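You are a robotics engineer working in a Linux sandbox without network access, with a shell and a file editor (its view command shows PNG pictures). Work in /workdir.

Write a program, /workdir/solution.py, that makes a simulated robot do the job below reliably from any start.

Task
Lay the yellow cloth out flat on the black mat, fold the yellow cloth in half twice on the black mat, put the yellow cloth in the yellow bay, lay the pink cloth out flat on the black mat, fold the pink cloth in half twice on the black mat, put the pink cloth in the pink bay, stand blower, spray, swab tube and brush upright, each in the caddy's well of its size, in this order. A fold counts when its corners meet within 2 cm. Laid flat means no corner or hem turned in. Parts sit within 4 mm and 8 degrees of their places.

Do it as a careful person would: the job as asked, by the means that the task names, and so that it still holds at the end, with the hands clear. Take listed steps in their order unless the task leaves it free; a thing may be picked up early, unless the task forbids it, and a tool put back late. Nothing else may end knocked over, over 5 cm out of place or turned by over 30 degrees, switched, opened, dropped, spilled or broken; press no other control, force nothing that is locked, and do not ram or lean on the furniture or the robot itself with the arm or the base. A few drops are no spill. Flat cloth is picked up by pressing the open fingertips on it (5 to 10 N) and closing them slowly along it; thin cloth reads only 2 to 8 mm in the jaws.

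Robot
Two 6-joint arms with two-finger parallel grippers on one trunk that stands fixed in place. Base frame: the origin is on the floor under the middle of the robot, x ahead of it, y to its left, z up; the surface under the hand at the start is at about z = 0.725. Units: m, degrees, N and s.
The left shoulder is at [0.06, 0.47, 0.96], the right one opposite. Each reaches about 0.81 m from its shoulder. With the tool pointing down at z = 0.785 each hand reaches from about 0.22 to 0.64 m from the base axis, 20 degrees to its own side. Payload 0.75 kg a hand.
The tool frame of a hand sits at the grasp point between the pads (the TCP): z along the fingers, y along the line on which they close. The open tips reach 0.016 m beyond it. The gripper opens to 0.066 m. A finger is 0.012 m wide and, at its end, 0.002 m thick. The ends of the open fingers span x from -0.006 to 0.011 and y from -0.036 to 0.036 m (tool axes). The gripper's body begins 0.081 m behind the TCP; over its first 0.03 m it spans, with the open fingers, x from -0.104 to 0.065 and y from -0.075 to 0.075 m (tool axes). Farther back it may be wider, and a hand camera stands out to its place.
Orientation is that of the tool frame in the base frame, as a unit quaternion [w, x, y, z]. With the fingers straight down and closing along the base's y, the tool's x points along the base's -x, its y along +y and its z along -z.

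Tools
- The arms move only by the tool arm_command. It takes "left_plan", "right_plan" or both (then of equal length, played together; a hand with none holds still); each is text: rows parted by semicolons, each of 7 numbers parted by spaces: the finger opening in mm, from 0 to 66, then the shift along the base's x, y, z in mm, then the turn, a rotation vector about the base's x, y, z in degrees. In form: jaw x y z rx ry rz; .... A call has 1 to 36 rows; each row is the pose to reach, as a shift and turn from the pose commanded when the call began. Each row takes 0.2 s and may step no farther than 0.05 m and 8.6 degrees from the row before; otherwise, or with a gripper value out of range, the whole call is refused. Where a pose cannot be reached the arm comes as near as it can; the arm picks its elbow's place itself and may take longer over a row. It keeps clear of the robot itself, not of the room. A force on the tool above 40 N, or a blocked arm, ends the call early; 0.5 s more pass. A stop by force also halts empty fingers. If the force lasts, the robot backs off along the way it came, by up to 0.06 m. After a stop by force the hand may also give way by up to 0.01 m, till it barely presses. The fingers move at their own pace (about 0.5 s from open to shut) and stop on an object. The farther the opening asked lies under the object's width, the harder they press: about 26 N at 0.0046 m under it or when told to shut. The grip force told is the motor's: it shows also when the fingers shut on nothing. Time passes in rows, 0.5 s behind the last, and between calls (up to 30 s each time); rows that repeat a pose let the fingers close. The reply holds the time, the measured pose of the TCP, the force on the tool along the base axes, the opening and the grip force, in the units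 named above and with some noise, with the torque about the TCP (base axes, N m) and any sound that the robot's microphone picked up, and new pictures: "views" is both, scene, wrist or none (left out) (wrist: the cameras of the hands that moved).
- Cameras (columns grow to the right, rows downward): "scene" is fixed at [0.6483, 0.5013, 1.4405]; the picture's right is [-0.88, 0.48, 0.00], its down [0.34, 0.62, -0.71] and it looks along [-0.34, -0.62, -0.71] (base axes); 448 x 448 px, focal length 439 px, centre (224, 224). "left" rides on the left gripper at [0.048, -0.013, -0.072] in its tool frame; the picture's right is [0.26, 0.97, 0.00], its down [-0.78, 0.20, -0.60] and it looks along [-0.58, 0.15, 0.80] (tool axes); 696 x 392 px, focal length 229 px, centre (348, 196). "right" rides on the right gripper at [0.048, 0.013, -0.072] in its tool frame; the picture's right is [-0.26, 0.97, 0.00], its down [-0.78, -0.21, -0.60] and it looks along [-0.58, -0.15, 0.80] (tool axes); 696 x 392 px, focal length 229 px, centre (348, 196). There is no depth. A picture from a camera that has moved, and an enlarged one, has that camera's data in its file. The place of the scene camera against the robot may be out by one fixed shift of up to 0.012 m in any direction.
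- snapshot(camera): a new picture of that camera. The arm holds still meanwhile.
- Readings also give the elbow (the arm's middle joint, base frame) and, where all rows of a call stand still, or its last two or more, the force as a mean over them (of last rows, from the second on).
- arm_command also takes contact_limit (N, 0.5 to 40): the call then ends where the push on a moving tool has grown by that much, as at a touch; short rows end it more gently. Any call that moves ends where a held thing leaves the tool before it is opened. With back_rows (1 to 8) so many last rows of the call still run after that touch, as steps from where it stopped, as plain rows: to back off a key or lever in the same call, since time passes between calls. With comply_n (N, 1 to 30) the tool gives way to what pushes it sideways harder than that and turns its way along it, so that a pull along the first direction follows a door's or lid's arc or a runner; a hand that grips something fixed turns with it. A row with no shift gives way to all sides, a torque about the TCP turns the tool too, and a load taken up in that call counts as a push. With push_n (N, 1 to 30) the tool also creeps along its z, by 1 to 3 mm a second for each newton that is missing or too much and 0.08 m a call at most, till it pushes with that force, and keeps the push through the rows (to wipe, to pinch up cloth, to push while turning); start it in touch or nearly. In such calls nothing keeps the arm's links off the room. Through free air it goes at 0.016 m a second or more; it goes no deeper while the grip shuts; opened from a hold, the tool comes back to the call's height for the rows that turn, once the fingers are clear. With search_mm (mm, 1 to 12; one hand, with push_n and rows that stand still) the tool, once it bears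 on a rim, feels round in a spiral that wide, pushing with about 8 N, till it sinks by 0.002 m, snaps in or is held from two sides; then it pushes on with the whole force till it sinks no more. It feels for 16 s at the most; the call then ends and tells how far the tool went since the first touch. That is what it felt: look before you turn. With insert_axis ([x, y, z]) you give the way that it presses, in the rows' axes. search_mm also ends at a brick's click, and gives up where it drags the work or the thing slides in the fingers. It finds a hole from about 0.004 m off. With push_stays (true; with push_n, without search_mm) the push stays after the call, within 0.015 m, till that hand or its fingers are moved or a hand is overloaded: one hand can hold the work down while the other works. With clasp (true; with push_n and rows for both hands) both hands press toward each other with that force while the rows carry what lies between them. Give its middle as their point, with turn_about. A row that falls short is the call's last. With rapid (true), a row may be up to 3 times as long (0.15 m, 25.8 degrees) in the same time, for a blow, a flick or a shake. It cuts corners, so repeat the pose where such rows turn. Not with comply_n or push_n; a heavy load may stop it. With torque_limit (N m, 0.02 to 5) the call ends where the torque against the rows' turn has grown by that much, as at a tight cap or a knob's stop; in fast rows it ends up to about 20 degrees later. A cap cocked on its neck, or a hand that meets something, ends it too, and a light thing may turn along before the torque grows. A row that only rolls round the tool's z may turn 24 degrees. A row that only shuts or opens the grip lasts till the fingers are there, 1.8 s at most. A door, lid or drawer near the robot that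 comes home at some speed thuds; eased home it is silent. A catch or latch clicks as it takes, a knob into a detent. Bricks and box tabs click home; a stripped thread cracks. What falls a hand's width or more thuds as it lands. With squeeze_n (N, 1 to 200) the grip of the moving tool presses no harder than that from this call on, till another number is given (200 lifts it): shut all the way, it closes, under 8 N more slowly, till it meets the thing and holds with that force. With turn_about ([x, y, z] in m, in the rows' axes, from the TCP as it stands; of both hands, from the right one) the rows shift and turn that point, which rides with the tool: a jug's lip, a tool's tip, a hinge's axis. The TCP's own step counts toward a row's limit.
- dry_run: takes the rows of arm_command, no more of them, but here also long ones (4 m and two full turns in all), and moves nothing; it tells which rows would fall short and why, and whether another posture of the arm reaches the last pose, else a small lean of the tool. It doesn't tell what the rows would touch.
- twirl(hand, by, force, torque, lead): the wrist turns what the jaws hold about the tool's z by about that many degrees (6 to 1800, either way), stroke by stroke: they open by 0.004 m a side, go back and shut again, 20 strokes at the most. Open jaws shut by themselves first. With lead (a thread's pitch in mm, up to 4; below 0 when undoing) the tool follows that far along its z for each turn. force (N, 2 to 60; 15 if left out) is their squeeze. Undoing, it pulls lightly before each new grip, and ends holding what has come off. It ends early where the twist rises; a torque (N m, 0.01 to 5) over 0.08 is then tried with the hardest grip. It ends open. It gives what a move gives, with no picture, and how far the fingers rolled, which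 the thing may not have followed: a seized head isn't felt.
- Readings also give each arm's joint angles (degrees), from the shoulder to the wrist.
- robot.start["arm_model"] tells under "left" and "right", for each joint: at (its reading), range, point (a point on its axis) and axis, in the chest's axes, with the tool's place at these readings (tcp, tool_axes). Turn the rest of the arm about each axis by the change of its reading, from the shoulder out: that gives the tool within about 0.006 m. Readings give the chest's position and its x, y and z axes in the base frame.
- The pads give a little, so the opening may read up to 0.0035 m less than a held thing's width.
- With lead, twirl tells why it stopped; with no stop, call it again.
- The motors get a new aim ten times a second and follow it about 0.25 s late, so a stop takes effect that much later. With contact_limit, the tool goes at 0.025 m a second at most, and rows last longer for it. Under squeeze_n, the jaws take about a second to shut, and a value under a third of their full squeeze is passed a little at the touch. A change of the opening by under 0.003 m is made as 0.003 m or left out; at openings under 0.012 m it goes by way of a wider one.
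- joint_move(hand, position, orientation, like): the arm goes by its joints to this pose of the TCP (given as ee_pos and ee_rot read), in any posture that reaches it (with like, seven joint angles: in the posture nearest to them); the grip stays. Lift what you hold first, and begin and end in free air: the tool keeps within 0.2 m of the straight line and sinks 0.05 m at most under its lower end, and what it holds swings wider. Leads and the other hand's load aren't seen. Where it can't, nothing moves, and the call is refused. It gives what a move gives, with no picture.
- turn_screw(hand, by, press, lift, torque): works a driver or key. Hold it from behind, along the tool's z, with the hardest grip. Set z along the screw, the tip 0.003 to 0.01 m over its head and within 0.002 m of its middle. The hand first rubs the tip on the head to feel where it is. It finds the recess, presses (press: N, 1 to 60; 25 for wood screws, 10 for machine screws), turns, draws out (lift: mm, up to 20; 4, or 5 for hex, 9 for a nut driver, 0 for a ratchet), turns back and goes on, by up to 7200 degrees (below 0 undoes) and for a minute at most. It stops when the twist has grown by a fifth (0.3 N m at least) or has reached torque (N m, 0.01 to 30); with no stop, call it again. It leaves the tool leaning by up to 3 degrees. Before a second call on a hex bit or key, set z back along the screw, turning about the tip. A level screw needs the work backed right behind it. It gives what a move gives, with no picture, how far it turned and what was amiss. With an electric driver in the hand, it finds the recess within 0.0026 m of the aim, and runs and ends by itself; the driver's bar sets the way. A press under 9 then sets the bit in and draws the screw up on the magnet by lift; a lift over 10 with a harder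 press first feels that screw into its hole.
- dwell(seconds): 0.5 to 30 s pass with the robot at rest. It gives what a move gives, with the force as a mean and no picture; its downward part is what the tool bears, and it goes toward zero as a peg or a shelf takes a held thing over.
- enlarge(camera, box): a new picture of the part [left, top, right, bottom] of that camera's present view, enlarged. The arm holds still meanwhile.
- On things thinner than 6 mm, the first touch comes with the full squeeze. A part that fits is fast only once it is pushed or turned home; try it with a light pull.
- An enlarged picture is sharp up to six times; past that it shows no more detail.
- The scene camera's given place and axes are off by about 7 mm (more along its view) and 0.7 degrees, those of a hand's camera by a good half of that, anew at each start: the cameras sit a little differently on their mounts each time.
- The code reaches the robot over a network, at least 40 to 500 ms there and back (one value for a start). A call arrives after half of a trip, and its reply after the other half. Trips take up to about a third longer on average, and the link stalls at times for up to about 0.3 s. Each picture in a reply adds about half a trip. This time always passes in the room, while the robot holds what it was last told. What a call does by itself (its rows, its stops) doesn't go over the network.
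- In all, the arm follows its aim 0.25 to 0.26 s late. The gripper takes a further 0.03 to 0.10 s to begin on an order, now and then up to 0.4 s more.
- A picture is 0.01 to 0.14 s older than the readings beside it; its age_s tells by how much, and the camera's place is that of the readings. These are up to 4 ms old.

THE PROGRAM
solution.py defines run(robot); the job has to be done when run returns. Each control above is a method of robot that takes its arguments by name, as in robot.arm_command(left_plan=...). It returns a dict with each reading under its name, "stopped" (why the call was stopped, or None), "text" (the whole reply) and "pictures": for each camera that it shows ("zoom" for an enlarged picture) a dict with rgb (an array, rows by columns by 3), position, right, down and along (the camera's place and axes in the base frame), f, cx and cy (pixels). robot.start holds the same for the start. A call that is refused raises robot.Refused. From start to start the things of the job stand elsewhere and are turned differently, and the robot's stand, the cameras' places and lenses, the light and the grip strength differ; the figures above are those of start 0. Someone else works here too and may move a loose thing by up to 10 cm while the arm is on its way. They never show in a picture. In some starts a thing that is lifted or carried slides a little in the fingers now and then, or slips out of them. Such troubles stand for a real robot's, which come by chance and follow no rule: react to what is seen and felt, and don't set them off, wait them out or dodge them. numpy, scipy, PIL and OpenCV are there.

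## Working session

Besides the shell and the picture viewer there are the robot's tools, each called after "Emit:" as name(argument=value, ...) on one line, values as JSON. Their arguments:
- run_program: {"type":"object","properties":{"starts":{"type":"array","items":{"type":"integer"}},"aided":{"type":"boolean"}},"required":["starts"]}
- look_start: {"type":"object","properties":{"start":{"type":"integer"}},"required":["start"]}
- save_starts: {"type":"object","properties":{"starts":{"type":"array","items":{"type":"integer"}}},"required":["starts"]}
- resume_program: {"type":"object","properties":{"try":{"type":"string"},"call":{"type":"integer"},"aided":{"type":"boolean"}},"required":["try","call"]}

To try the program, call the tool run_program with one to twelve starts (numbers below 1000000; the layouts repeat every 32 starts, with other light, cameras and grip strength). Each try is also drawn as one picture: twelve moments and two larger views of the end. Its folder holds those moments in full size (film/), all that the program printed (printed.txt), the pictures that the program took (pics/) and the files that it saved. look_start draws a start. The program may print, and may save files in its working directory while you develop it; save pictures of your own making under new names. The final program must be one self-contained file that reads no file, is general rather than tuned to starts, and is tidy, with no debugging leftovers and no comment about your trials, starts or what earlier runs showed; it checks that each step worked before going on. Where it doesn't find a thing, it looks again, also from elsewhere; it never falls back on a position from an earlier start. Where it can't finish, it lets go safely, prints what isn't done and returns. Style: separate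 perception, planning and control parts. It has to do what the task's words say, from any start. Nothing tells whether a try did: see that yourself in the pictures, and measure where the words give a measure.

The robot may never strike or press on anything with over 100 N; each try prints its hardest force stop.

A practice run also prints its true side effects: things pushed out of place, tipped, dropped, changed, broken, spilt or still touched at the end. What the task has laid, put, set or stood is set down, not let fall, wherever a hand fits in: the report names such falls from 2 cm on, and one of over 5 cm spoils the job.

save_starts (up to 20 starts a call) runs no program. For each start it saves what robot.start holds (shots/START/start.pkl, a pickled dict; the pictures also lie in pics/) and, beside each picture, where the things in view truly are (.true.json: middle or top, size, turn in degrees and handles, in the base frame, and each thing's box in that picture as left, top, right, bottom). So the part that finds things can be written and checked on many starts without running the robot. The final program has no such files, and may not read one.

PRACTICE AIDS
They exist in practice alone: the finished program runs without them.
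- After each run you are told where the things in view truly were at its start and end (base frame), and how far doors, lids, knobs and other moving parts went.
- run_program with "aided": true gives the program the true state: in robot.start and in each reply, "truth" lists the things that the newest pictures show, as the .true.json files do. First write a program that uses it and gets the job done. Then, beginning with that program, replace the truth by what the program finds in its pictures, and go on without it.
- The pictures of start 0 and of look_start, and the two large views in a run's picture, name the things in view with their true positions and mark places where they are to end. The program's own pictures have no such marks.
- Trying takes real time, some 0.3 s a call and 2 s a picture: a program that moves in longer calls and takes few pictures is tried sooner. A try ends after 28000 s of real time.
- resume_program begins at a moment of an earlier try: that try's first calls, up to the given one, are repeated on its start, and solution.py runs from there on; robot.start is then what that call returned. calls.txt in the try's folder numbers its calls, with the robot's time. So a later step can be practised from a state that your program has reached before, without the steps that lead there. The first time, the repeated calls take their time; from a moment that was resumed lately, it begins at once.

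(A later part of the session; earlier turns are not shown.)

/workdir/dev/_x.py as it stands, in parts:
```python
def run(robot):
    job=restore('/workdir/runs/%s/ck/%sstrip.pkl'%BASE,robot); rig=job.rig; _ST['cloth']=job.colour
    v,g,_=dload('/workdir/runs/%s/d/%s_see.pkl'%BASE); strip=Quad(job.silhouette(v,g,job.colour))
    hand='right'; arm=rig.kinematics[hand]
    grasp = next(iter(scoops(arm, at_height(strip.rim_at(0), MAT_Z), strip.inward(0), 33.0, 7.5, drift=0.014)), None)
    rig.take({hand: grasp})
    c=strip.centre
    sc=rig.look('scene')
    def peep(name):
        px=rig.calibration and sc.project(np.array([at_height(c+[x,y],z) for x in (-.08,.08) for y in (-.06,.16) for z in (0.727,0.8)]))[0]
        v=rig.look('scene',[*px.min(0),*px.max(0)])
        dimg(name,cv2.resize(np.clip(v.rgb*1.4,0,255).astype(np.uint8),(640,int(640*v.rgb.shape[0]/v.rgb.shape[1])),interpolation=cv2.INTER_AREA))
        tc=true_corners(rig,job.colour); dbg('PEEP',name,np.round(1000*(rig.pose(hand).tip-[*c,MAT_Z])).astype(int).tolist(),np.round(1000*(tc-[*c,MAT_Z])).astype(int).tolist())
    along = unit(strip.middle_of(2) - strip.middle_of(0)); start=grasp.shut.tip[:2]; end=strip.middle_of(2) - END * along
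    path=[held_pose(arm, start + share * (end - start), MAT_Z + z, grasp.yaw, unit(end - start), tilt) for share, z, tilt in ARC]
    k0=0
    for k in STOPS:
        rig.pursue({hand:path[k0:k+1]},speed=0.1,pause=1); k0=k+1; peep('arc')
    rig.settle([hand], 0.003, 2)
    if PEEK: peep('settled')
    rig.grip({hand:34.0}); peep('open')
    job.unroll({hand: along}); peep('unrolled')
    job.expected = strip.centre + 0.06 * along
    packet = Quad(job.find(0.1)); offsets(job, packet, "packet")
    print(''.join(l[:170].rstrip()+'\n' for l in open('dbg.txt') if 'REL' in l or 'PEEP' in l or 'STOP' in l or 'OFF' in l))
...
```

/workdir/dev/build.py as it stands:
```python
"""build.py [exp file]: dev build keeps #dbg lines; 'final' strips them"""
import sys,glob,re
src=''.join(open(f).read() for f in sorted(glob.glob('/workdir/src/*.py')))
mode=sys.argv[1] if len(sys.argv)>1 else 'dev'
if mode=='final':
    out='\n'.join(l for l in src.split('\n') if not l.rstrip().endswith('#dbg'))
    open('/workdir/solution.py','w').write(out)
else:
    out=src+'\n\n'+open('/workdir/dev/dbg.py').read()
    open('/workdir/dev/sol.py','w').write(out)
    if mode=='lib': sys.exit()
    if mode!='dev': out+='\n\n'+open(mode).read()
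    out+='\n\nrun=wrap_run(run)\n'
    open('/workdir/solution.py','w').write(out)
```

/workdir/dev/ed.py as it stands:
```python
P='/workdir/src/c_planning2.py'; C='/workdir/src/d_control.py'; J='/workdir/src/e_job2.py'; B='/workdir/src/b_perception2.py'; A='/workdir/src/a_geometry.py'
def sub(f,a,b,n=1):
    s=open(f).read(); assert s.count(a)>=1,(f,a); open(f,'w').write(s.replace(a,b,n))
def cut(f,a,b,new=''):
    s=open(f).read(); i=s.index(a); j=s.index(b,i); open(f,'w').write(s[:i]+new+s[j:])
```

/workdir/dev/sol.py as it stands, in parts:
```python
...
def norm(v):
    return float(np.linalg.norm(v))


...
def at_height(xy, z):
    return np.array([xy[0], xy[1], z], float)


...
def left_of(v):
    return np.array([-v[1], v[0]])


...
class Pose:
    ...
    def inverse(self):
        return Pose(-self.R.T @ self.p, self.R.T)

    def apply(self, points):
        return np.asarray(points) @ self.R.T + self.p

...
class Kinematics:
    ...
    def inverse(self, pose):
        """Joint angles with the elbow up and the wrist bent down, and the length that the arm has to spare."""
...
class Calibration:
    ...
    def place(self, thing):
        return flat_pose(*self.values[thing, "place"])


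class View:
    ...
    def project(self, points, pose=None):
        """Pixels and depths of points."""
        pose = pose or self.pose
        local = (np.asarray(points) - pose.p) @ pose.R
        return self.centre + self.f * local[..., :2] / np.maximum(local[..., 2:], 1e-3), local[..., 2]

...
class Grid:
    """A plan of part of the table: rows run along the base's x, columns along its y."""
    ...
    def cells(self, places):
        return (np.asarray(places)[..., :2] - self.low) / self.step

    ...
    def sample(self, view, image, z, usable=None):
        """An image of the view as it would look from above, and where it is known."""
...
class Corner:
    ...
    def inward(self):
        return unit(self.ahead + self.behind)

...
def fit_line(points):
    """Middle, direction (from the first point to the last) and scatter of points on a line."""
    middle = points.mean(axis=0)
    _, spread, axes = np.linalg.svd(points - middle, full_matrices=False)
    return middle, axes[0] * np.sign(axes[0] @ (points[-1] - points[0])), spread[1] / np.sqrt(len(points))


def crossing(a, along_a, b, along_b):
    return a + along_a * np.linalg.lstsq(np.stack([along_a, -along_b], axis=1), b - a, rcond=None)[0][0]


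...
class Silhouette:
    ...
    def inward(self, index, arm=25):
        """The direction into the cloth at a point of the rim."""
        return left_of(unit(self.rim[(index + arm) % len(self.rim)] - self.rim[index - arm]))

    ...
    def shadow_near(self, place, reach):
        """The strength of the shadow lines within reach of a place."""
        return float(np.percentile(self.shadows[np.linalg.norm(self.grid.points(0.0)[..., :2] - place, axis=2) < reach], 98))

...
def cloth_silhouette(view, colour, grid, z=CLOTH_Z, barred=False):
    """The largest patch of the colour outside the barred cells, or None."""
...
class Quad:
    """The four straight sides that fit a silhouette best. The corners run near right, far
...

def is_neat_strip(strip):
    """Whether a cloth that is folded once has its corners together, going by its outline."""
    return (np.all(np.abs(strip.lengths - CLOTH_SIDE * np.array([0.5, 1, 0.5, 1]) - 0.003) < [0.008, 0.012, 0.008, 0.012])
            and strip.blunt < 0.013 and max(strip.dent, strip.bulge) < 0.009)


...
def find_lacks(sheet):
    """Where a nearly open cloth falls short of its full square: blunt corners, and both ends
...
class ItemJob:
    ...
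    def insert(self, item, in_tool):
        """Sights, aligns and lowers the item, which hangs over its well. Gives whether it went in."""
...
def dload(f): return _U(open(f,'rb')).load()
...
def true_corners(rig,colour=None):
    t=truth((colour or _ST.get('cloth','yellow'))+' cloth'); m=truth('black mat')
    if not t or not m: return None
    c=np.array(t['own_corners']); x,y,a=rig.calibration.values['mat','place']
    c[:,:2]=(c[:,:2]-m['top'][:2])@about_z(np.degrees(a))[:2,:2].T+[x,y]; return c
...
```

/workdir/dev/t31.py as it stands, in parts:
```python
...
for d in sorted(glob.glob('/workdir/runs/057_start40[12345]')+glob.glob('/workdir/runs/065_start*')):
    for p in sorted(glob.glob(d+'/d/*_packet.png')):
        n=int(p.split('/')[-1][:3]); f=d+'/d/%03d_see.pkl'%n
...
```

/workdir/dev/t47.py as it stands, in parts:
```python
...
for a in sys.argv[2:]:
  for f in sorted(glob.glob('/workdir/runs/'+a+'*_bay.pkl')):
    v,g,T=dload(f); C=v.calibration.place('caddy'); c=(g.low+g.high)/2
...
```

View /workdir/view/a.png

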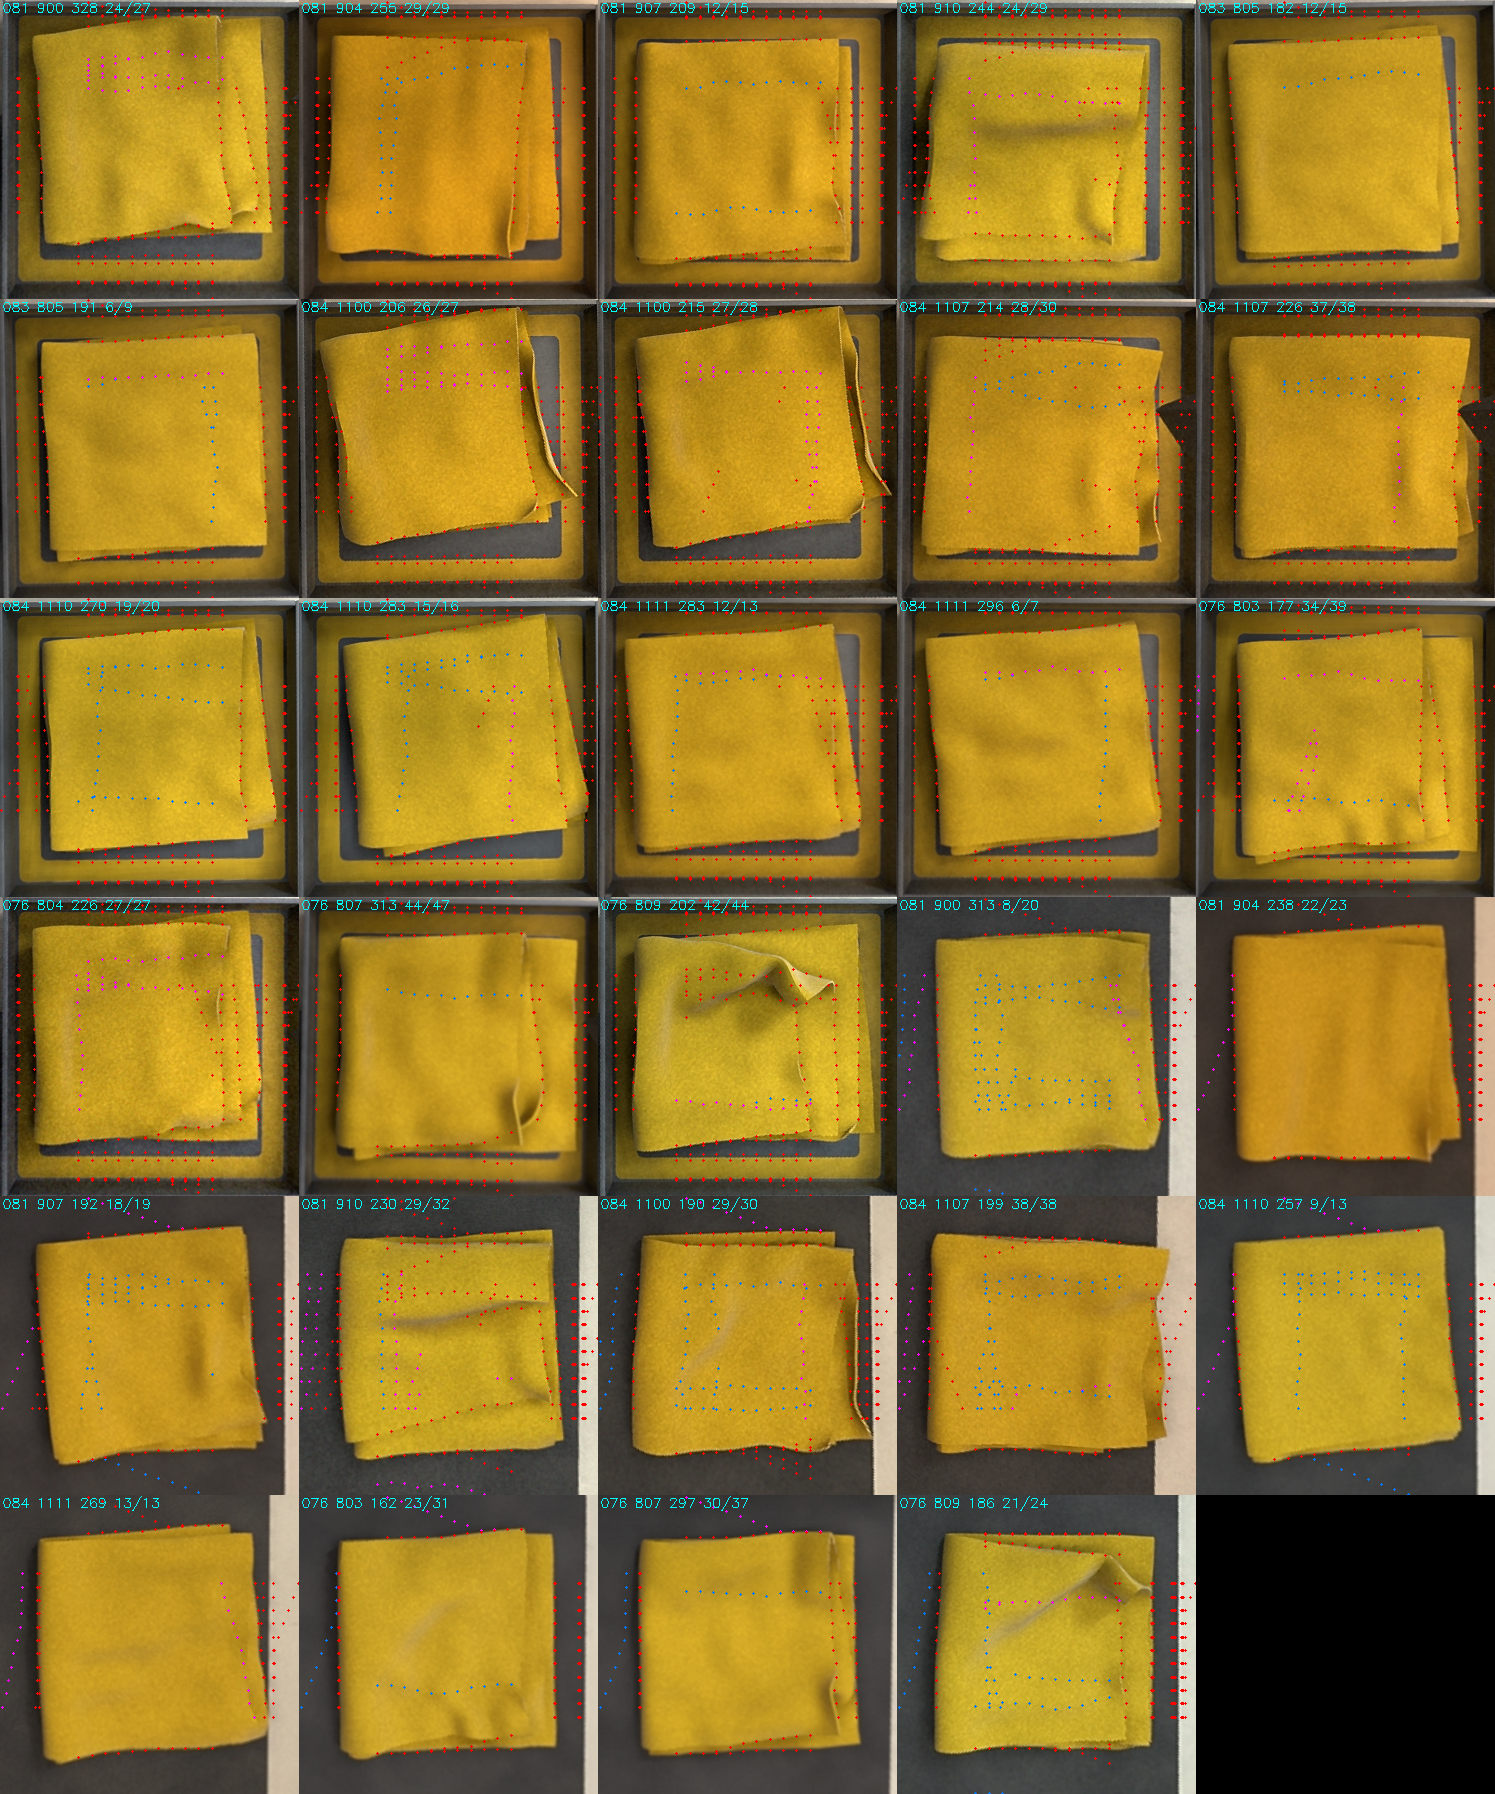

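```bash
cd /workdir; python3 - <<'E'
exec(open('dev/ed.py').read())
sub(B,'''def is_neat_strip(strip):''','''def best_seam(worth):
    """The smooth path down the rows that gathers the most: its column in each row, and its mean."""
    sums, bends = [worth[0]], np.arange(-3, 4)
    def ways(row):
        return np.lib.stride_tricks.sliding_window_view(np.pad(row, 3, constant_values=-np.inf), 7) - 0.001 * bends ** 2
    for row in worth[1:]:
        sums.append(ways(sums[-1]).max(axis=1) + row)
    path = [int(sums[-1].argmax())]
    for row in sums[-2::-1]:
        path.append(path[-1] + bends[ways(row)[path[-1]].argmax()])
    return np.array(path[::-1]), sums[-1].max() / len(worth)


def innermost_edge(view, centre, outward, runs, depths, z):
    """The edge of the top layer on one side of a folded cloth: the innermost line, within these
    runs along that side and depths from the centre, where the picture turns sharply darker.
    Gives a point of it and its direction, or None."""
    runs, depths = np.arange(*runs, 0.0005), np.arange(*depths, 0.0005)
    places = centre + depths[:, None] * outward + runs[:, None, None] * left_of(outward)
    pixels = view.project(np.insert(places, 2, z, axis=2).reshape(-1, 3))[0].reshape(places.shape).astype(np.float32)
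    brightness = cv2.GaussianBlur(view.rgb.astype(np.float32).sum(axis=2), (0, 0), 0.6)
    plan = np.log(cv2.remap(brightness, pixels, None, cv2.INTER_LINEAR, borderMode=cv2.BORDER_REPLICATE) + 10)
    fine, coarse = (ndimage.gaussian_filter(plan, (4, blur), order=(0, 1))[4::8] for blur in (1.5, 5))
    drops = np.clip(3.76 * (coarse - fine), -0.06, 0.06)
    least, edge = max(0.016, 3.6 * np.median(np.abs(drops[:, :40]))), None
    while True:
        path, strength = best_seam(drops)
        if strength < least:
            return edge
        edge = fit_line(places[4::8][np.arange(len(path)), path])[:2]
        drops[np.arange(len(depths)) > path[:, None] - 4] = -0.06


def top_face(view, centre, axes, size, z):
    """The corners of a folded cloth's top layer, in the order of a Quad's, or None. The cloth
    should be about `size` long along the two axes."""
    edges = [innermost_edge(view, centre, way * axes[axis], (0.02 - size[1 - axis] / 2, size[1 - axis] / 2 - 0.02),
                            (size[axis] / 2 - 0.045, size[axis] / 2 + 0.022), z) for axis, way in ((1, -1), (0, 1), (1, 1), (0, -1))]
    return np.array([crossing(*edges[k - 1], *edges[k]) for k in range(4)]) if all(edges) else None


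def is_neat_strip(strip):''')
E
python3 dev/build.py lib; cat > dev/t48.py <<'E'
"""top face by seams"""
import sys,glob; sys.path.insert(0,'/workdir/dev')
from sol import *
ims=[]; cols=int(sys.argv[1])
for a in sys.argv[2:]:
  for f in sorted(glob.glob('/workdir/runs/'+a)):
    bay=f.endswith('bay.pkl'); strip='_strip' in f
    if not bay: f=f.replace('_packet.png','_see.pkl').replace('_strip.png','_see.pkl')
    v,g,T=dload(f); C=v.calibration.place('caddy'); c=(g.low+g.high)/2; axes=C.R[:2,:2].T; size=(0.13,0.256 if strip else 0.13)
    if bay: col='yellow' if (C.inverse().apply(at_height(c,0)))[0]<0 else 'pink'
    else:
        S=min((s for s in ((cloth_silhouette(v,k,g),k) for k in ('yellow','pink')) if s[0]),key=lambda s:norm(s[0].centre-c)); col=S[1]; Q=Quad(S[0]); c=Q.centre; axes=[Q.inward(3),Q.inward(0)]
    h=np.array([0.09,0.15 if strip else 0.09]); G=Grid(c-h,c+h,0.0008); im,k=G.sample(v,v.rgb,0.735); im=np.clip(im*(200/np.percentile(im.max(2),80)),0,255).astype(np.uint8)
    t=T[col+' cloth']; p=np.array(t['own_corners']); m=max(norm(a-b) for a in p for b in p); m2=max(norm((a-b)[:2]) for a in p for b in p)
    if strip:
        D=sorted((norm(p[i]-p[j]),norm((p[i]-p[j])[:2])) for i in range(4) for j in range(i)); m=D[1][0]; m2=max(D[0][1],D[1][1])
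    F=top_face(v,c,axes,size,0.736 if bay else 0.732); txt=''
    if F is not None:
        cv2.polylines(im,[G.cells(F)[:,::-1].round().astype(np.int32)],True,(255,0,0),1); L=np.linalg.norm(np.roll(F,-1,0)-F,axis=1); txt=' '.join('%d'%(1000*l) for l in L)
    name=f.split('/')[3][:3]+' '+f.split('_start')[1].replace('/d/',' ')[:-8]
    p=p[np.argsort(-p[:,2])]
    if os.environ.get('P'): print(name,'%d/%d'%(1000*m2,1000*m),txt,'' if bay or F is None else ('out',np.round(1000*Q.lengths).astype(int),'off',np.round(1000*np.linalg.norm(Q.corners-F,axis=1)).astype(int)),np.round(1000*(p[:3]-p[3])).astype(int).tolist() if not strip else '')
    cv2.putText(im,name+' %d/%d'%(1000*m2,1000*m),(2,12),0,0.45,(0,255,255),1); cv2.putText(im,txt,(40,110),0,0.45,(0,0,255),1); ims.append(im[:224,:374 if strip else 224])
while len(ims)%cols: ims.append(ims[0]*0)
cv2.imwrite('/workdir/view/a.png',np.vstack([np.hstack(ims[i:i+cols]) for i in range(0,len(ims),cols)])[...,::-1])
E
P=1 python3 dev/t48.py 7 '08[134]*/d/*_bay.pkl' '076*/d/*_bay.pkl' '08[14]*/d/*_packet.png' '076*/d/*_packet.png'
```

```text
081 900 328 24/27 133 112 117 103  [[-5, -23, 14], [0, 1, 10], [-12, -9, 6]]
081 904 255 29/29 129 92 127 121  [[2, -8, 9], [-9, 19, 7], [-6, 18, 2]]
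081 907 209 12/15 125 118 125 120  [[-10, -3, 11], [-5, -4, 10], [2, 1, 2]]
081 910 244 24/29 112 111 114 125  [[-11, -13, 17], [0, 5, 3], [0, 9, 1]]
083 805 182 12/15 125 117 125 125  [[8, -10, 8], [4, 2, 3], [2, 0, 2]]
083 805 191 6/9 124 130 123 129  [[4, 3, 8], [4, 5, 3], [2, 1, 2]]
084 1100 206 26/27 124 110 127 108  [[-8, -15, 17], [-15, 11, 12], [2, -3, 2]]
084 1100 215 27/28 129 118 120 123  [[-9, 1, 16], [-15, 20, 8], [2, -2, 2]]
084 1107 214 28/30 131 127 115 130  [[-9, 27, 11], [-2, 14, 11], [-12, 11, 2]]
084 1107 226 37/38 127 128 124 137  [[-4, 23, 9], [-12, 36, 2], [-10, 9, 1]]
084 1110 270 19/20 125 114 127 113  [[5, -15, 7], [-5, 2, 3], [0, 2, 2]]
084 1110 283 15/16 122 123 126 117  [[-2, -4, 8], [-10, 9, 2], [-5, 8, 1]]
084 1111 283 12/13 124 121 126 121  [[2, -7, 7], [-2, 5, 4], [1, 3, 4]]
084 1111 296 6/7 124 132 123 126  [[-1, 2, 5], [-2, 6, 3], [0, 4, 2]]
076 800 213 53/54   [[-8, -39, 21], [-2, 0, 11], [-8, -53, 9]]
076 801 318 49/52 126 114 119 113  [[-5, -49, 19], [0, -17, 9], [0, -4, 1]]
076 803 177 34/39 125 108 125 107  [[-11, -30, 21], [-11, -14, 3], [0, 3, 3]]
076 804 226 27/27 127 112 129 110  [[6, 21, 6], [-16, 22, 5], [-1, 13, 1]]
076 805 180 33/37 122 95 88 108  [[-9, -32, 17], [2, 0, 6], [-8, -18, 5]]
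076 806 235 37/41 121 104 129 111  [[0, -37, 18], [-1, -13, 14], [-9, -15, 8]]
076 807 313 44/47 123 107 128 106  [[-7, -35, 27], [-13, -37, 20], [3, 4, 3]]
076 809 202 42/44 122 134 126 133  [[-4, -19, 15], [-5, -42, 13], [-1, -25, 9]]
076 810 314 29/29 121 109 126 107  [[-8, -28, 1], [1, -2, 1], [-21, -15, 0]]
081 900 313 8/20 121 119 128 123 ('out', array([135, 134, 132, 128]), 'off', array([ 1, 12, 14,  5])) [[-4, -6, 19], [-1, 0, 9], [1, 1, 8]]
081 904 238 22/23 115 115 133 121 ('out', array([135, 136, 145, 128]), 'off', array([18,  2, 21, 10])) [[0, -6, 13], [-11, 14, 7], [-9, 11, 4]]
081 907 192 18/19 128 127 122 126 ('out', array([132, 129, 135, 129]), 'off', array([ 1,  3, 12,  1])) [[-4, 2, 9], [-16, 4, 9], [2, 0, 3]]
081 910 230 29/32 120 129 89 114 ('out', array([133, 134, 131, 128]), 'off', array([ 2, 11, 36, 16])) [[-26, 2, 14], [3, 6, 1], [0, 12, 1]]
084 1100 190 29/30 123 119 124 120 ('out', array([136, 141, 130, 128]), 'off', array([ 7,  5, 22, 12])) [[-2, -13, 18], [-3, 16, 10], [3, -3, 2]]
084 1107 199 38/38 125 127 122 134 ('out', array([131, 142, 125, 137]), 'off', array([ 1,  6, 16,  3])) [[4, 16, 7], [-2, 29, 6], [9, -8, 1]]
084 1110 257 9/13 128 121 129 130 ('out', array([133, 132, 130, 128]), 'off', array([ 1,  5, 11,  2])) [[-8, 5, 9], [-2, 5, 2], [0, 4, 1]]
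084 1111 269 13/13 130 122 125 130 ('out', array([134, 139, 135, 130]), 'off', array([ 1,  2, 16,  8])) [[-1, 5, 5], [0, 3, 2], [0, 14, 0]]
076 800 198 41/44 125 133 95 131 ('out', array([133, 136, 129, 126]), 'off', array([ 1,  8,  3, 34])) [[-19, -25, 32], [-9, -38, 18], [0, 3, 10]]
076 801 305 36/41 129 133 111 132 ('out', array([130, 134, 129, 132]), 'off', array([ 2,  2,  2, 17])) [[-10, -35, 20], [-1, -5, 14], [3, -3, 0]]
076 803 162 23/31 124 106 123 115 ('out', array([129, 130, 133, 132]), 'off', array([ 0,  5, 26, 16])) [[-12, -19, 22], [-7, -5, 3], [1, 1, 2]]
076 804 213 26/27 127 120 121 114 ('out', array([129, 140, 136, 122]), 'off', array([ 1,  1, 21, 14])) [[0, 12, 3], [5, 11, 3], [-18, 20, 3]]
076 805 165 25/31 133 129 127 99 ('out', array([135, 141, 131, 122]), 'off', array([ 2,  3, 14, 22])) [[-6, -24, 19], [5, -1, 6], [-2, -14, 4]]
076 806 221 31/39 133 104 127 120 ('out', array([137, 132, 134, 129]), 'off', array([ 1,  2, 27, 11])) [[1, -31, 25], [1, -5, 9], [-7, -6, 7]]
076 807 297 30/37 126 118 120 113 ('out', array([130, 131, 131, 130]), 'off', array([ 1,  3, 15, 16])) [[-9, -13, 31], [-10, -22, 9], [5, 4, 1]]
076 809 186 21/24 123 114 111 109 ('out', array([131, 134, 130, 126]), 'off', array([ 2,  6, 20, 22])) [[-4, -7, 14], [-7, -20, 13], [-3, -11, 11]]
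076 810 301 19/19 125 124 127 111 ('out', array([136, 132, 127, 131]), 'off', array([ 0, 10,  8, 19])) [[-13, -8, 2], [1, -1, 2], [-18, -4, 0]]
```

View /workdir/view/a.png

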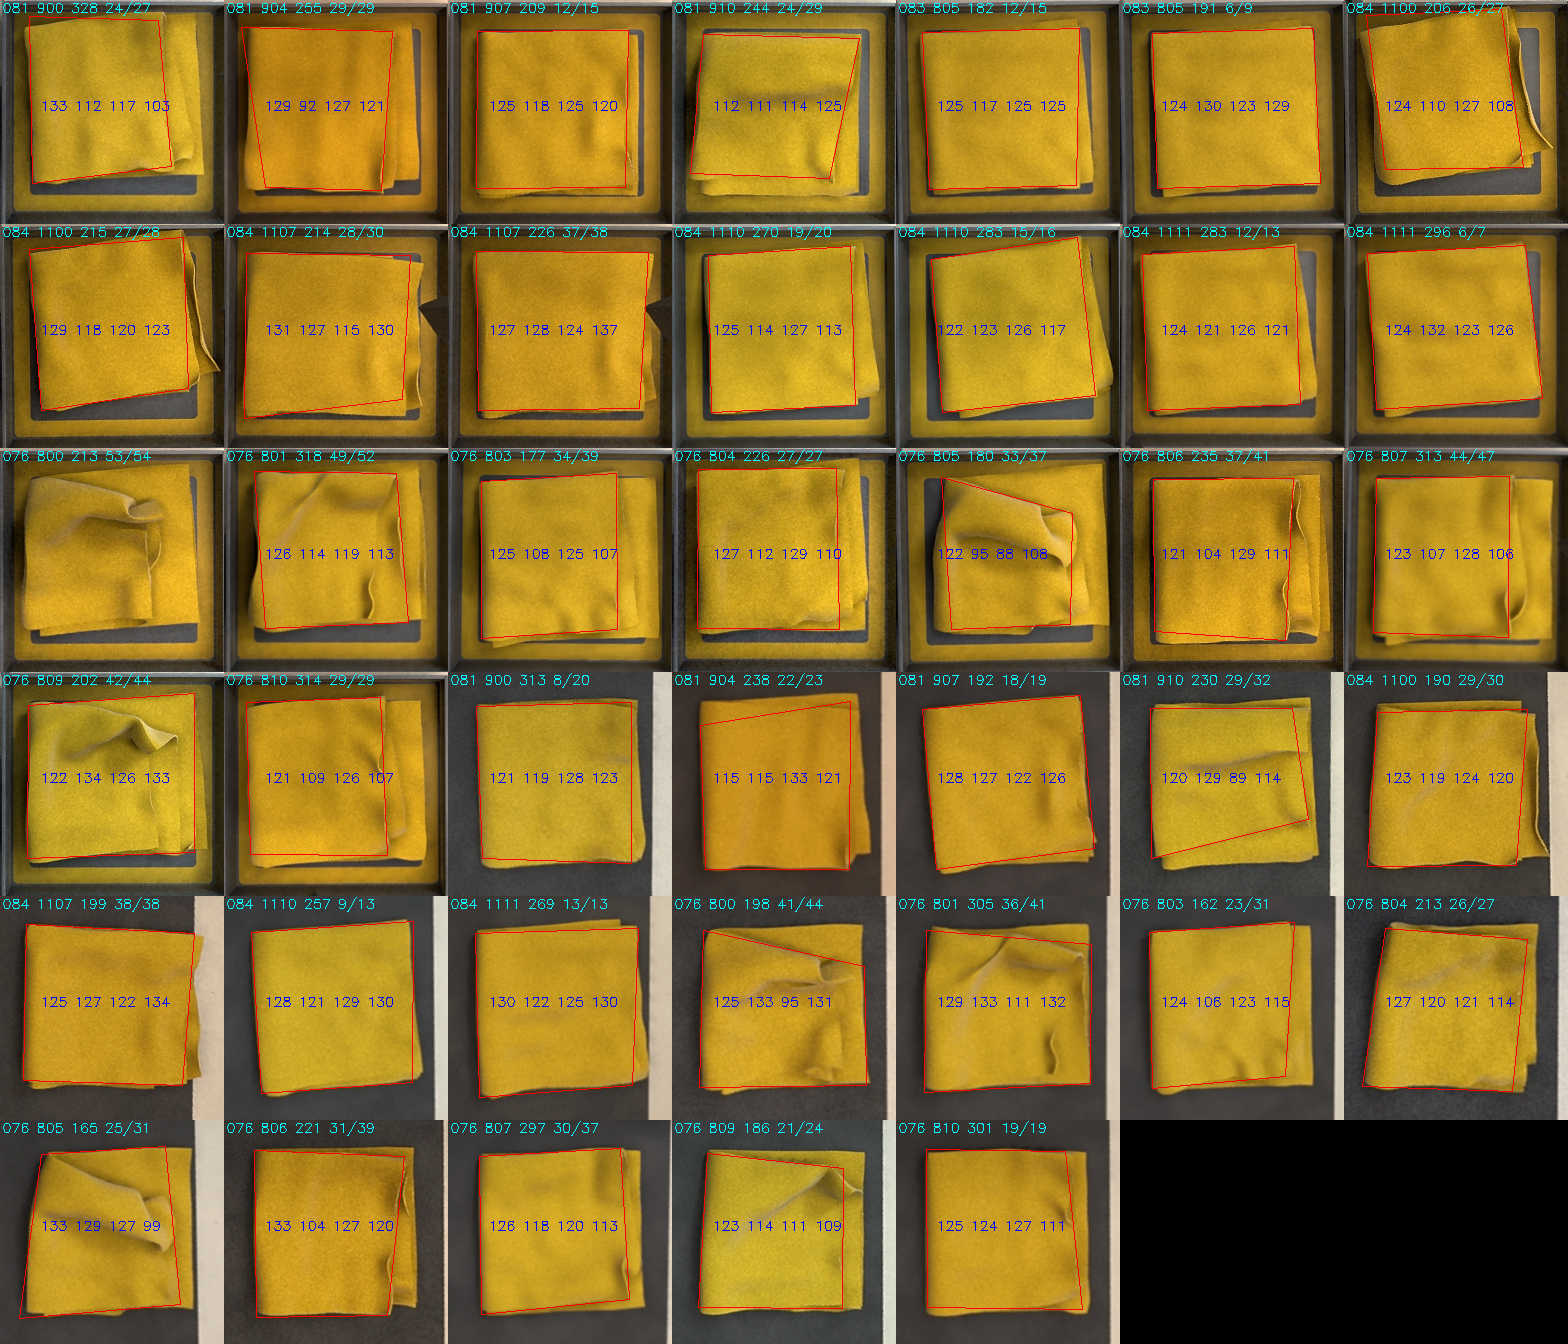

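```bash
cd /workdir; P=1 python3 dev/t48.py 4 '08[14]*/d/*_strip.png' '076*/d/*_strip.png'
```

```text
081 900 283 7/16 128 250 126 257 ('out', array([130, 262, 129, 256]), 'off', array([ 2,  2, 10,  3])) 
081 904 207 7/13 129 259 127 250 ('out', array([132, 264, 130, 252]), 'off', array([1, 3, 4, 1])) 
081 906 256 20/20 113 257 91 253 ('out', array([117, 259, 130, 255]), 'off', array([ 5,  9, 35,  5])) 
081 907 160 15/16 131 258 128 243 ('out', array([133, 259, 129, 255]), 'off', array([12,  3,  2,  0])) 
081 910 202 32/33 118 249 124 260 ('out', array([128, 267, 128, 261]), 'off', array([ 8,  6, 13,  4])) 
084 1100 163 18/21 127 245 130 234 ('out', array([129, 257, 133, 253]), 'off', array([18,  8,  4,  0])) 
084 1103 168 10/15 128 248 120 244 ('out', array([131, 260, 121, 249]), 'off', array([ 9,  2, 13,  4])) 
084 1103 307 20/22 112 254 127 245 ('out', array([122, 270, 129, 255]), 'off', array([ 8,  2, 14,  9])) 
084 1106 270 31/34 124 256 139 250 ('out', array([124, 280, 144, 255]), 'off', array([ 3,  3, 22,  4])) 
084 1107 169 11/11 118 250 124 256 ('out', array([127, 263, 130, 256]), 'off', array([ 6,  2, 11,  3])) 
084 1107 357 3/11 125 257 125 253 ('out', array([130, 262, 131, 255]), 'off', array([3, 3, 5, 2])) 
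084 1108 344 9/18 104 242 119 262 ('out', array([123, 263, 126, 258]), 'off', array([ 2, 19, 21,  6])) 
084 1110 228 10/19 114 257 117 257 ('out', array([129, 261, 126, 258]), 'off', array([ 1, 15,  8,  0])) 
084 1111 236 7/23 126 247 127 256 ('out', array([129, 266, 130, 256]), 'off', array([ 3,  4, 16,  2])) 
076 800 176 10/14 122 259 128 250 ('out', array([126, 264, 131, 252]), 'off', array([2, 4, 4, 1])) 
076 801 285 7/7 123 260 123 252 ('out', array([125, 264, 124, 254]), 'off', array([1, 3, 2, 0])) 
076 803 139 12/21 126 247 129 255 ('out', array([130, 262, 128, 252]), 'off', array([ 2,  3, 12,  4])) 
076 804 190 22/22 125 261 130 246 ('out', array([128, 267, 132, 253]), 'off', array([5, 6, 3, 2])) 
076 805 142 5/11 122 253 124 251 ('out', array([125, 259, 128, 254]), 'off', array([2, 3, 4, 0])) 
076 806 201 8/19 123 255 128 254 ('out', array([125, 260, 133, 257]), 'off', array([2, 2, 5, 0])) 
076 807 271 14/15 125 257 123 258 ('out', array([131, 262, 128, 260]), 'off', array([2, 4, 2, 5])) 
076 809 167 17/29 128 256 127 254 ('out', array([130, 261, 129, 256]), 'off', array([2, 3, 3, 0])) 
076 810 201 20/25 117 256 131 256 ('out', array([120, 259, 133, 260]), 'off', array([1, 2, 3, 3])) 
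076 810 282 20/21 122 252 115 244 ('out', array([125, 263, 131, 255]), 'off', array([12,  7, 15,  1])) 
```

View /workdir/view/a.png

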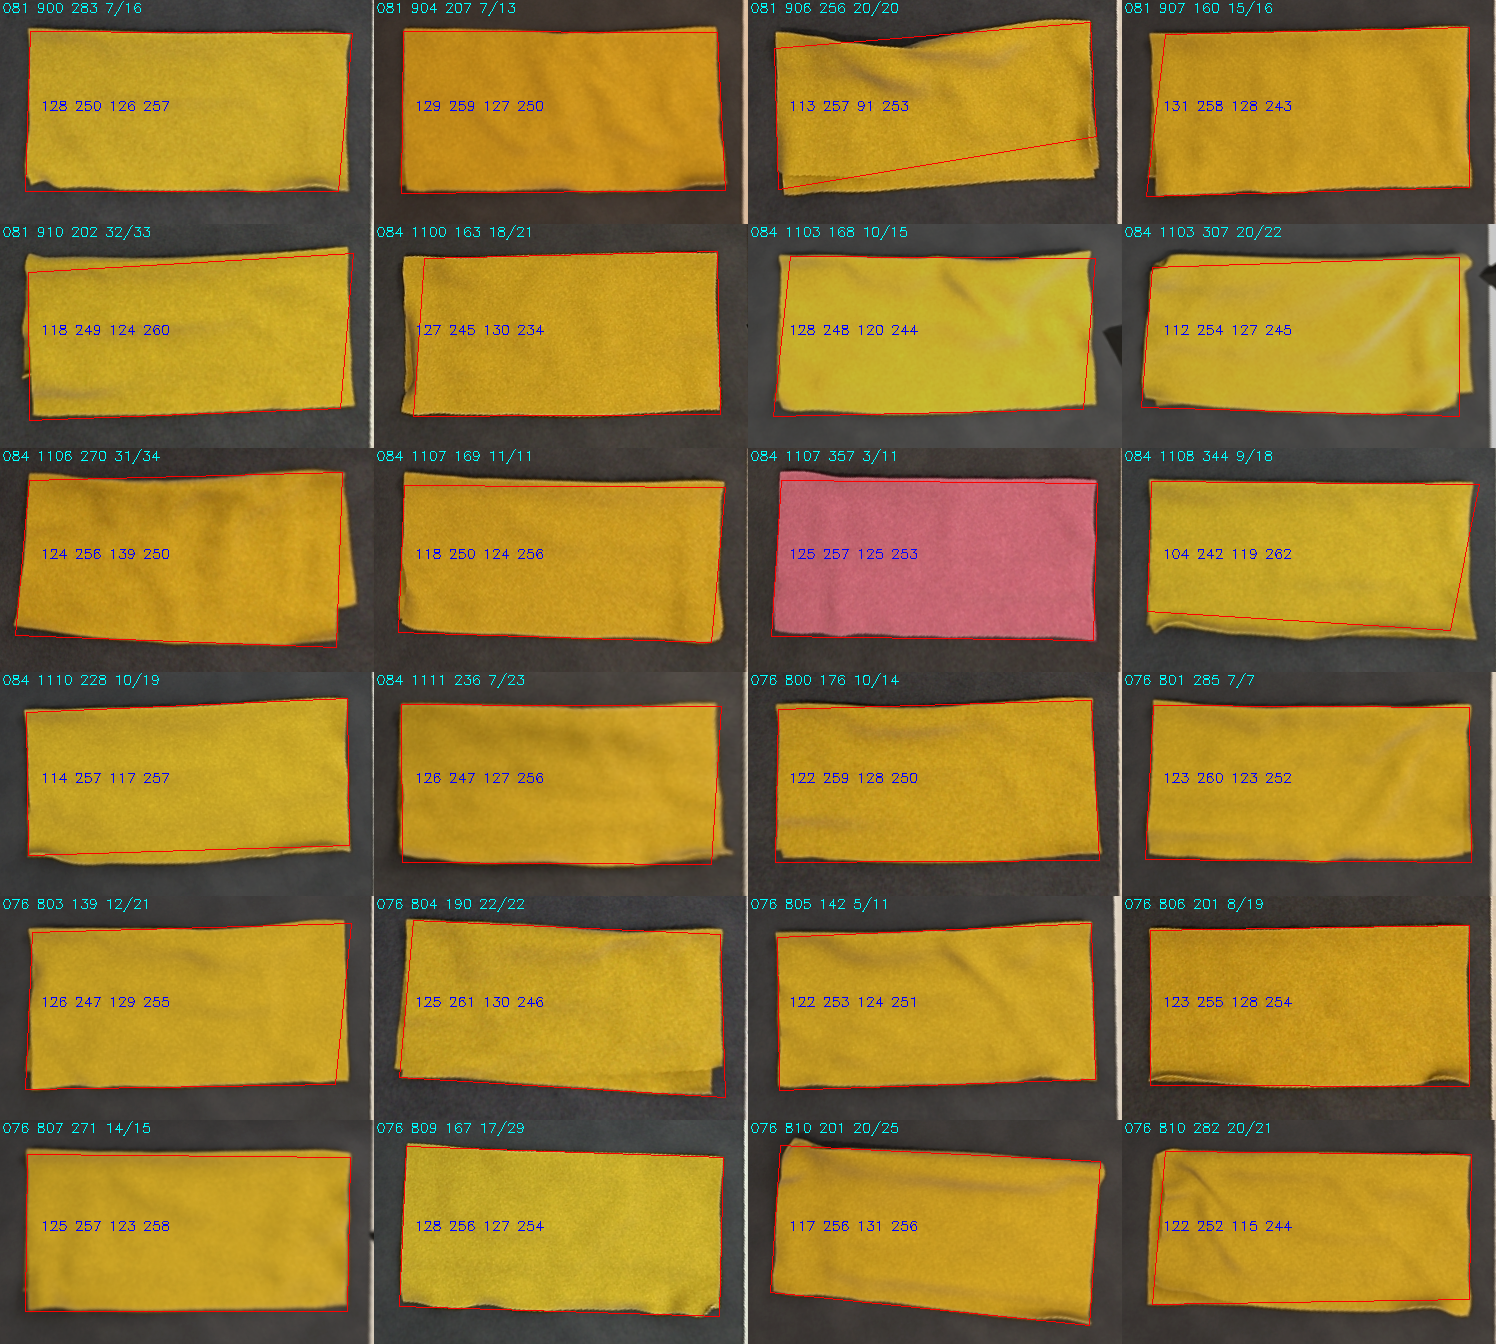

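```bash
cd /workdir; cat > dev/t49.py <<'E'
import sys,glob; sys.path.insert(0,'/workdir/dev')
from sol import *
rows=[]
for d in sorted(glob.glob('/workdir/runs/07[56]*')+glob.glob('/workdir/runs/08[14]*')):
    fs=sorted(glob.glob(d+'/d/*.png')); kinds=[(f.split('/')[-1][:3],f.split('/')[-1][4:-4]) for f in fs if 'hidden' not in f]
    for i,(n,k) in enumerate(kinds):
        if k=='iron' and kinds[i-1][1]!='iron':
            j=i
            while j<len(kinds) and kinds[j][1]=='iron': j+=1
            if j==len(kinds): continue
            seq=[]
            for m,_ in kinds[i:j+1]:
                v,g,T=dload(f'{d}/d/{m}_see.pkl'); c=(g.low+g.high)/2
                S=min((s for s in (cloth_silhouette(v,k,g) for k in ('yellow','pink')) if s),key=lambda s:norm(s.centre-c)); Q=Quad(S); L=find_lacks(Q)
                w=sorted(L,key=lambda l:-l.depth+0.001*l.rank)[0]
                hid=max([l.depth for l in L if l.rank<2 and S.shadow_near(l.point-0.015*l.outward,0.025)<0.045],default=0)
                seq.append('%2d(r%d s%.2f h%2d)'%(1000*w.depth,w.rank,S.shadow_near(w.point-0.015*w.outward,0.025),1000*hid))
            rows.append((int(seq[0][:2]),d[-13:],n,kinds[j][1],' '.join(seq),int(kinds[j][0])-int(n)))
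for r in sorted(rows): print(*r[1:])
E
python3 dev/t49.py
```

```text
/075_start722 193 fold1  8(r0 s0.02 h 8)  7(r0 s0.01 h 7) 12
/076_start803 111 fold1  9(r0 s0.03 h 9)  4(r0 s0.01 h 4) 9
/076_start804 325 fold1  9(r0 s0.03 h 9)  7(r0 s0.02 h 7) 12
/081_start902 271 spread  9(r0 s0.09 h 6)  5(r0 s0.01 h 5) 12
084_start1111 211 fold1  9(r0 s0.04 h 9)  4(r0 s0.01 h 5) 11
/076_start803 323 fold1 10(r1 s0.04 h10)  7(r0 s0.02 h 7) 9
/076_start805 118 fold1 10(r1 s0.03 h10)  8(r0 s0.01 h 8) 9
/081_start906 230 fold1 10(r1 s0.17 h 5)  7(r1 s0.10 h 5) 13
/075_start723 179 spread 11(r0 s0.02 h11) 10(r0 s0.02 h10) 22
/081_start900 252 fold1 11(r0 s0.03 h11)  8(r0 s0.03 h 8) 15
/081_start902 152 spread 11(r0 s0.02 h11)  7(r0 s0.02 h 7) 18
/081_start907 134 fold1 11(r0 s0.07 h 8)  7(r0 s0.04 h 7) 9
084_start1100 124 fold1 11(r0 s0.05 h10) 10(r1 s0.04 h10)  9(r0 s0.02 h 9) 24
/075_start721 149 spread 12(r0 s0.03 h12) 10(r0 s0.01 h10) 10(r0 s0.02 h10) 53
/075_start723 119 spread 12(r0 s0.06 h 5)  9(r0 s0.02 h 9)  7(r0 s0.03 h 7) 42
/081_start902 118 spread 12(r0 s0.03 h12) 10(r0 s0.02 h10) 9
084_start1103 276 fold1 12(r2 s0.02 h 9)  7(r0 s0.00 h 7) 11
/075_start714 110 fold1 13(r0 s0.07 h10) 10(r1 s0.04 h10) 14(r2 s0.04 h 8)  8(r0 s0.04 h 8)  8(r1 s0.04 h 8) 61
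/081_start901 207 spread 13(r0 s0.03 h13)  8(r0 s0.03 h 8) 23
/081_start907 310 fold1 13(r0 s0.03 h13)  7(r0 s0.02 h 7) 11
/081_start900 134 spread 14(r0 s0.02 h14) 10(r0 s0.03 h11) 12(r0 s0.03 h12) 35
/081_start910 169 fold1 14(r0 s0.04 h14)  6(r0 s0.02 h 6) 16
/075_start712 149 spread 15(r0 s0.03 h15)  7(r0 s0.02 h 7) 30
/076_start807 237 fold1 15(r0 s0.10 h10) 10(r0 s0.01 h10) 15
/081_start904 115 spread 15(r0 s0.02 h15) 12(r0 s0.02 h12) 28
/081_start904 167 fold1 15(r0 s0.04 h15) 10(r0 s0.01 h10)  9(r0 s0.01 h 9) 26
/075_start720 175 fold1 16(r0 s0.07 h 4)  8(r0 s0.05 h 6)  7(r0 s0.04 h 7) 41
/075_start722 111 spread 16(r0 s0.03 h16) 11(r0 s0.02 h11) 10(r0 s0.02 h10) 11(r0 s0.02 h11) 61
/075_start713 115 spread 17(r0 s0.03 h17) 19(r0 s0.02 h19) 18(r0 s0.02 h18) 18(r0 s0.03 h19) 25(r1 s0.05 h21) 20(r1 s0.05 h16) 19(r1 s0.05 h17) 121
084_start1107 133 fold1 17(r0 s0.08 h 8) 12(r0 s0.06 h 5) 10(r0 s0.06 h 5) 18
/076_start809 272 spread 18(r0 s0.07 h12)  7(r0 s0.02 h 7) 28
084_start1106 222 fold1 18(r0 s0.03 h18) 11(r0 s0.02 h11) 11(r0 s0.07 h10) 32
/075_start720 111 spread 19(r0 s0.15 h15) 15(r0 s0.01 h15) 15(r0 s0.01 h15) 43
/076_start800 117 spread 19(r0 s0.02 h19)  5(r0 s0.02 h 5) 17
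/076_start806 116 spread 19(r2 s0.03 h18) 16(r1 s0.05 h 9) 19(r0 s0.05 h14) 43
/081_start910 106 spread 20(r0 s0.03 h20) 15(r0 s0.03 h15) 12(r0 s0.03 h12) 31
/081_start911 199 spread 20(r0 s0.02 h20) 17(r0 s0.02 h17) 17
/076_start805 250 spread 21(r0 s0.02 h21) 18(r0 s0.02 h18)  9(r1 s0.02 h 9) 29
/075_start719 128 spread 22(r0 s0.07 h12) 25(r0 s0.02 h25) 30(r0 s0.05 h26) 26(r0 s0.02 h26) 32(r0 s0.07 h27) 31(r0 s0.07 h27) 31(r0 s0.06 h26) 134
084_start1108 305 fold1 22(r0 s0.10 h 8)  8(r0 s0.03 h 8) 21
/076_start801 220 fold1 23(r0 s0.03 h23) 19(r0 s0.03 h19) 11(r2 s0.02 h 8) 46
/076_start808 177 spread 23(r1 s0.08 h 6) 23(r1 s0.07 h 6) 22(r1 s0.08 h 6) 43
/081_start902 217 spread 23(r1 s0.16 h 8) 19(r0 s0.02 h19) 23
/081_start903 220 spread 23(r0 s0.02 h23) 18(r0 s0.03 h18) 22(r0 s0.03 h22) 88
084_start1103 224 spread 23(r0 s0.00 h23) 23(r0 s0.08 h22) 20
/076_start801 174 spread 24(r0 s0.23 h 9)  8(r0 s0.01 h 8) 19
/076_start810 249 fold1 24(r0 s0.04 h24)  8(r0 s0.02 h 8) 19
084_start1104 246 spread 24(r0 s0.26 h13) 22(r0 s0.07 h15) 19(r0 s0.12 h16) 63
084_start1103 115 fold1 26(r0 s0.02 h26)  7(r0 s0.00 h 7) 31
084_start1110 190 fold1 26(r0 s0.11 h 5) 12(r0 s0.11 h 5) 12(r0 s0.10 h 4) 20
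/075_start716 134 fold1 27(r0 s0.06 h11)  9(r0 s0.01 h 9) 40
/075_start715 173 spread 28(r0 s0.03 h28) 19(r0 s0.02 h19) 18(r0 s0.02 h18) 19(r0 s0.02 h19) 77
/076_start811 266 spread 28(r1 s0.08 h27) 27(r1 s0.03 h27) 27(r1 s0.03 h27) 50
/076_start804 114 fold1 29(r2 s0.02 h21) 19(r0 s0.07 h14)  9(r1 s0.05 h 8) 62
084_start1106 122 spread 29(r2 s0.03 h27) 19(r0 s0.04 h19) 19(r0 s0.03 h19) 72
/075_start721 223 spread 30(r0 s0.09 h13) 20(r0 s0.03 h20) 19(r0 s0.03 h19) 59
/081_start901 122 spread 30(r1 s0.04 h30) 23(r1 s0.04 h23) 16(r1 s0.04 h16) 53
/081_start906 119 spread 30(r2 s0.03 h24) 21(r2 s0.03 h13) 11(r2 s0.02 h 8) 81
084_start1101 155 spread 31(r0 s0.05 h22) 19(r0 s0.04 h19) 18(r0 s0.03 h18) 69
084_start1107 315 fold1 31(r1 s0.03 h31)  7(r0 s0.02 h 7) 28
/076_start809 116 fold1 32(r2 s0.03 h 7)  9(r0 s0.03 h 9)  7(r0 s0.05 h 7) 33
/081_start901 255 spread 32(r2 s0.02 h30) 14(r2 s0.02 h13) 11(r0 s0.03 h11) 44
/081_start908 131 spread 33(r0 s0.03 h33) 21(r2 s0.01 h17) 22(r2 s0.02 h18) 45
084_start1102 235 spread 33(r0 s0.12 h 6) 21(r0 s0.07 h 3) 15(r0 s0.04 h15) 32
/075_start718 107 spread 34(r2 s0.02 h31) 34(r2 s0.02 h31) 33(r2 s0.01 h32) 36(r0 s0.04 h36) 32(r0 s0.04 h32) 30(r0 s0.04 h30) 33(r0 s0.04 h33) 150
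084_start1110 116 spread 34(r1 s0.05 h33) 29(r1 s0.02 h29) 26(r1 s0.02 h26) 47
/076_start811 177 spread 36(r0 s0.03 h36) 34(r2 s0.02 h31) 30(r1 s0.03 h30) 63
084_start1102 290 spread 36(r0 s0.03 h36) 23(r0 s0.03 h23) 29(r0 s0.03 h29) 18
084_start1108 214 spread 36(r1 s0.10 h33) 22(r2 s0.02 h20) 19(r0 s0.06 h17) 60
/076_start803 274 spread 37(r0 s0.12 h15)  8(r0 s0.02 h 8) 25
/076_start808 249 spread 38(r2 s0.05 h22) 31(r1 s0.06 h 6) 29(r1 s0.05 h 1) 56
/081_start908 258 spread 39(r2 s0.02 h28) 32(r0 s0.02 h32) 33(r0 s0.02 h33) 50
084_start1111 115 spread 41(r0 s0.08 h29) 34(r0 s0.08 h27) 28(r0 s0.05 h25) 69
/076_start810 127 spread 42(r1 s0.07 h40) 47(r1 s0.02 h47) 48(r1 s0.01 h48) 27
084_start1105 116 spread 42(r0 s0.11 h27) 29(r2 s0.02 h11) 24(r2 s0.02 h 9) 82
084_start1109 122 spread 46(r2 s0.03 h43) 45(r2 s0.03 h42) 44(r1 s0.05 h38) 52
084_start1109 203 spread 46(r0 s0.14 h43) 53(r0 s0.08 h16) 50
084_start1108 113 spread 51(r0 s0.06 h39) 43(r0 s0.11 h35) 39(r2 s0.02 h23) 42
/076_start801 117 spread 55(r0 s0.25 h16) 45(r0 s0.24 h 7) 16
/076_start807 111 spread 64(r0 s0.19 h19) 43(r0 s0.05 h 7) 47(r1 s0.04 h47) 49
/081_start909 134 spread 65(r0 s0.03 h65) 62(r0 s0.05 h36) 60
```

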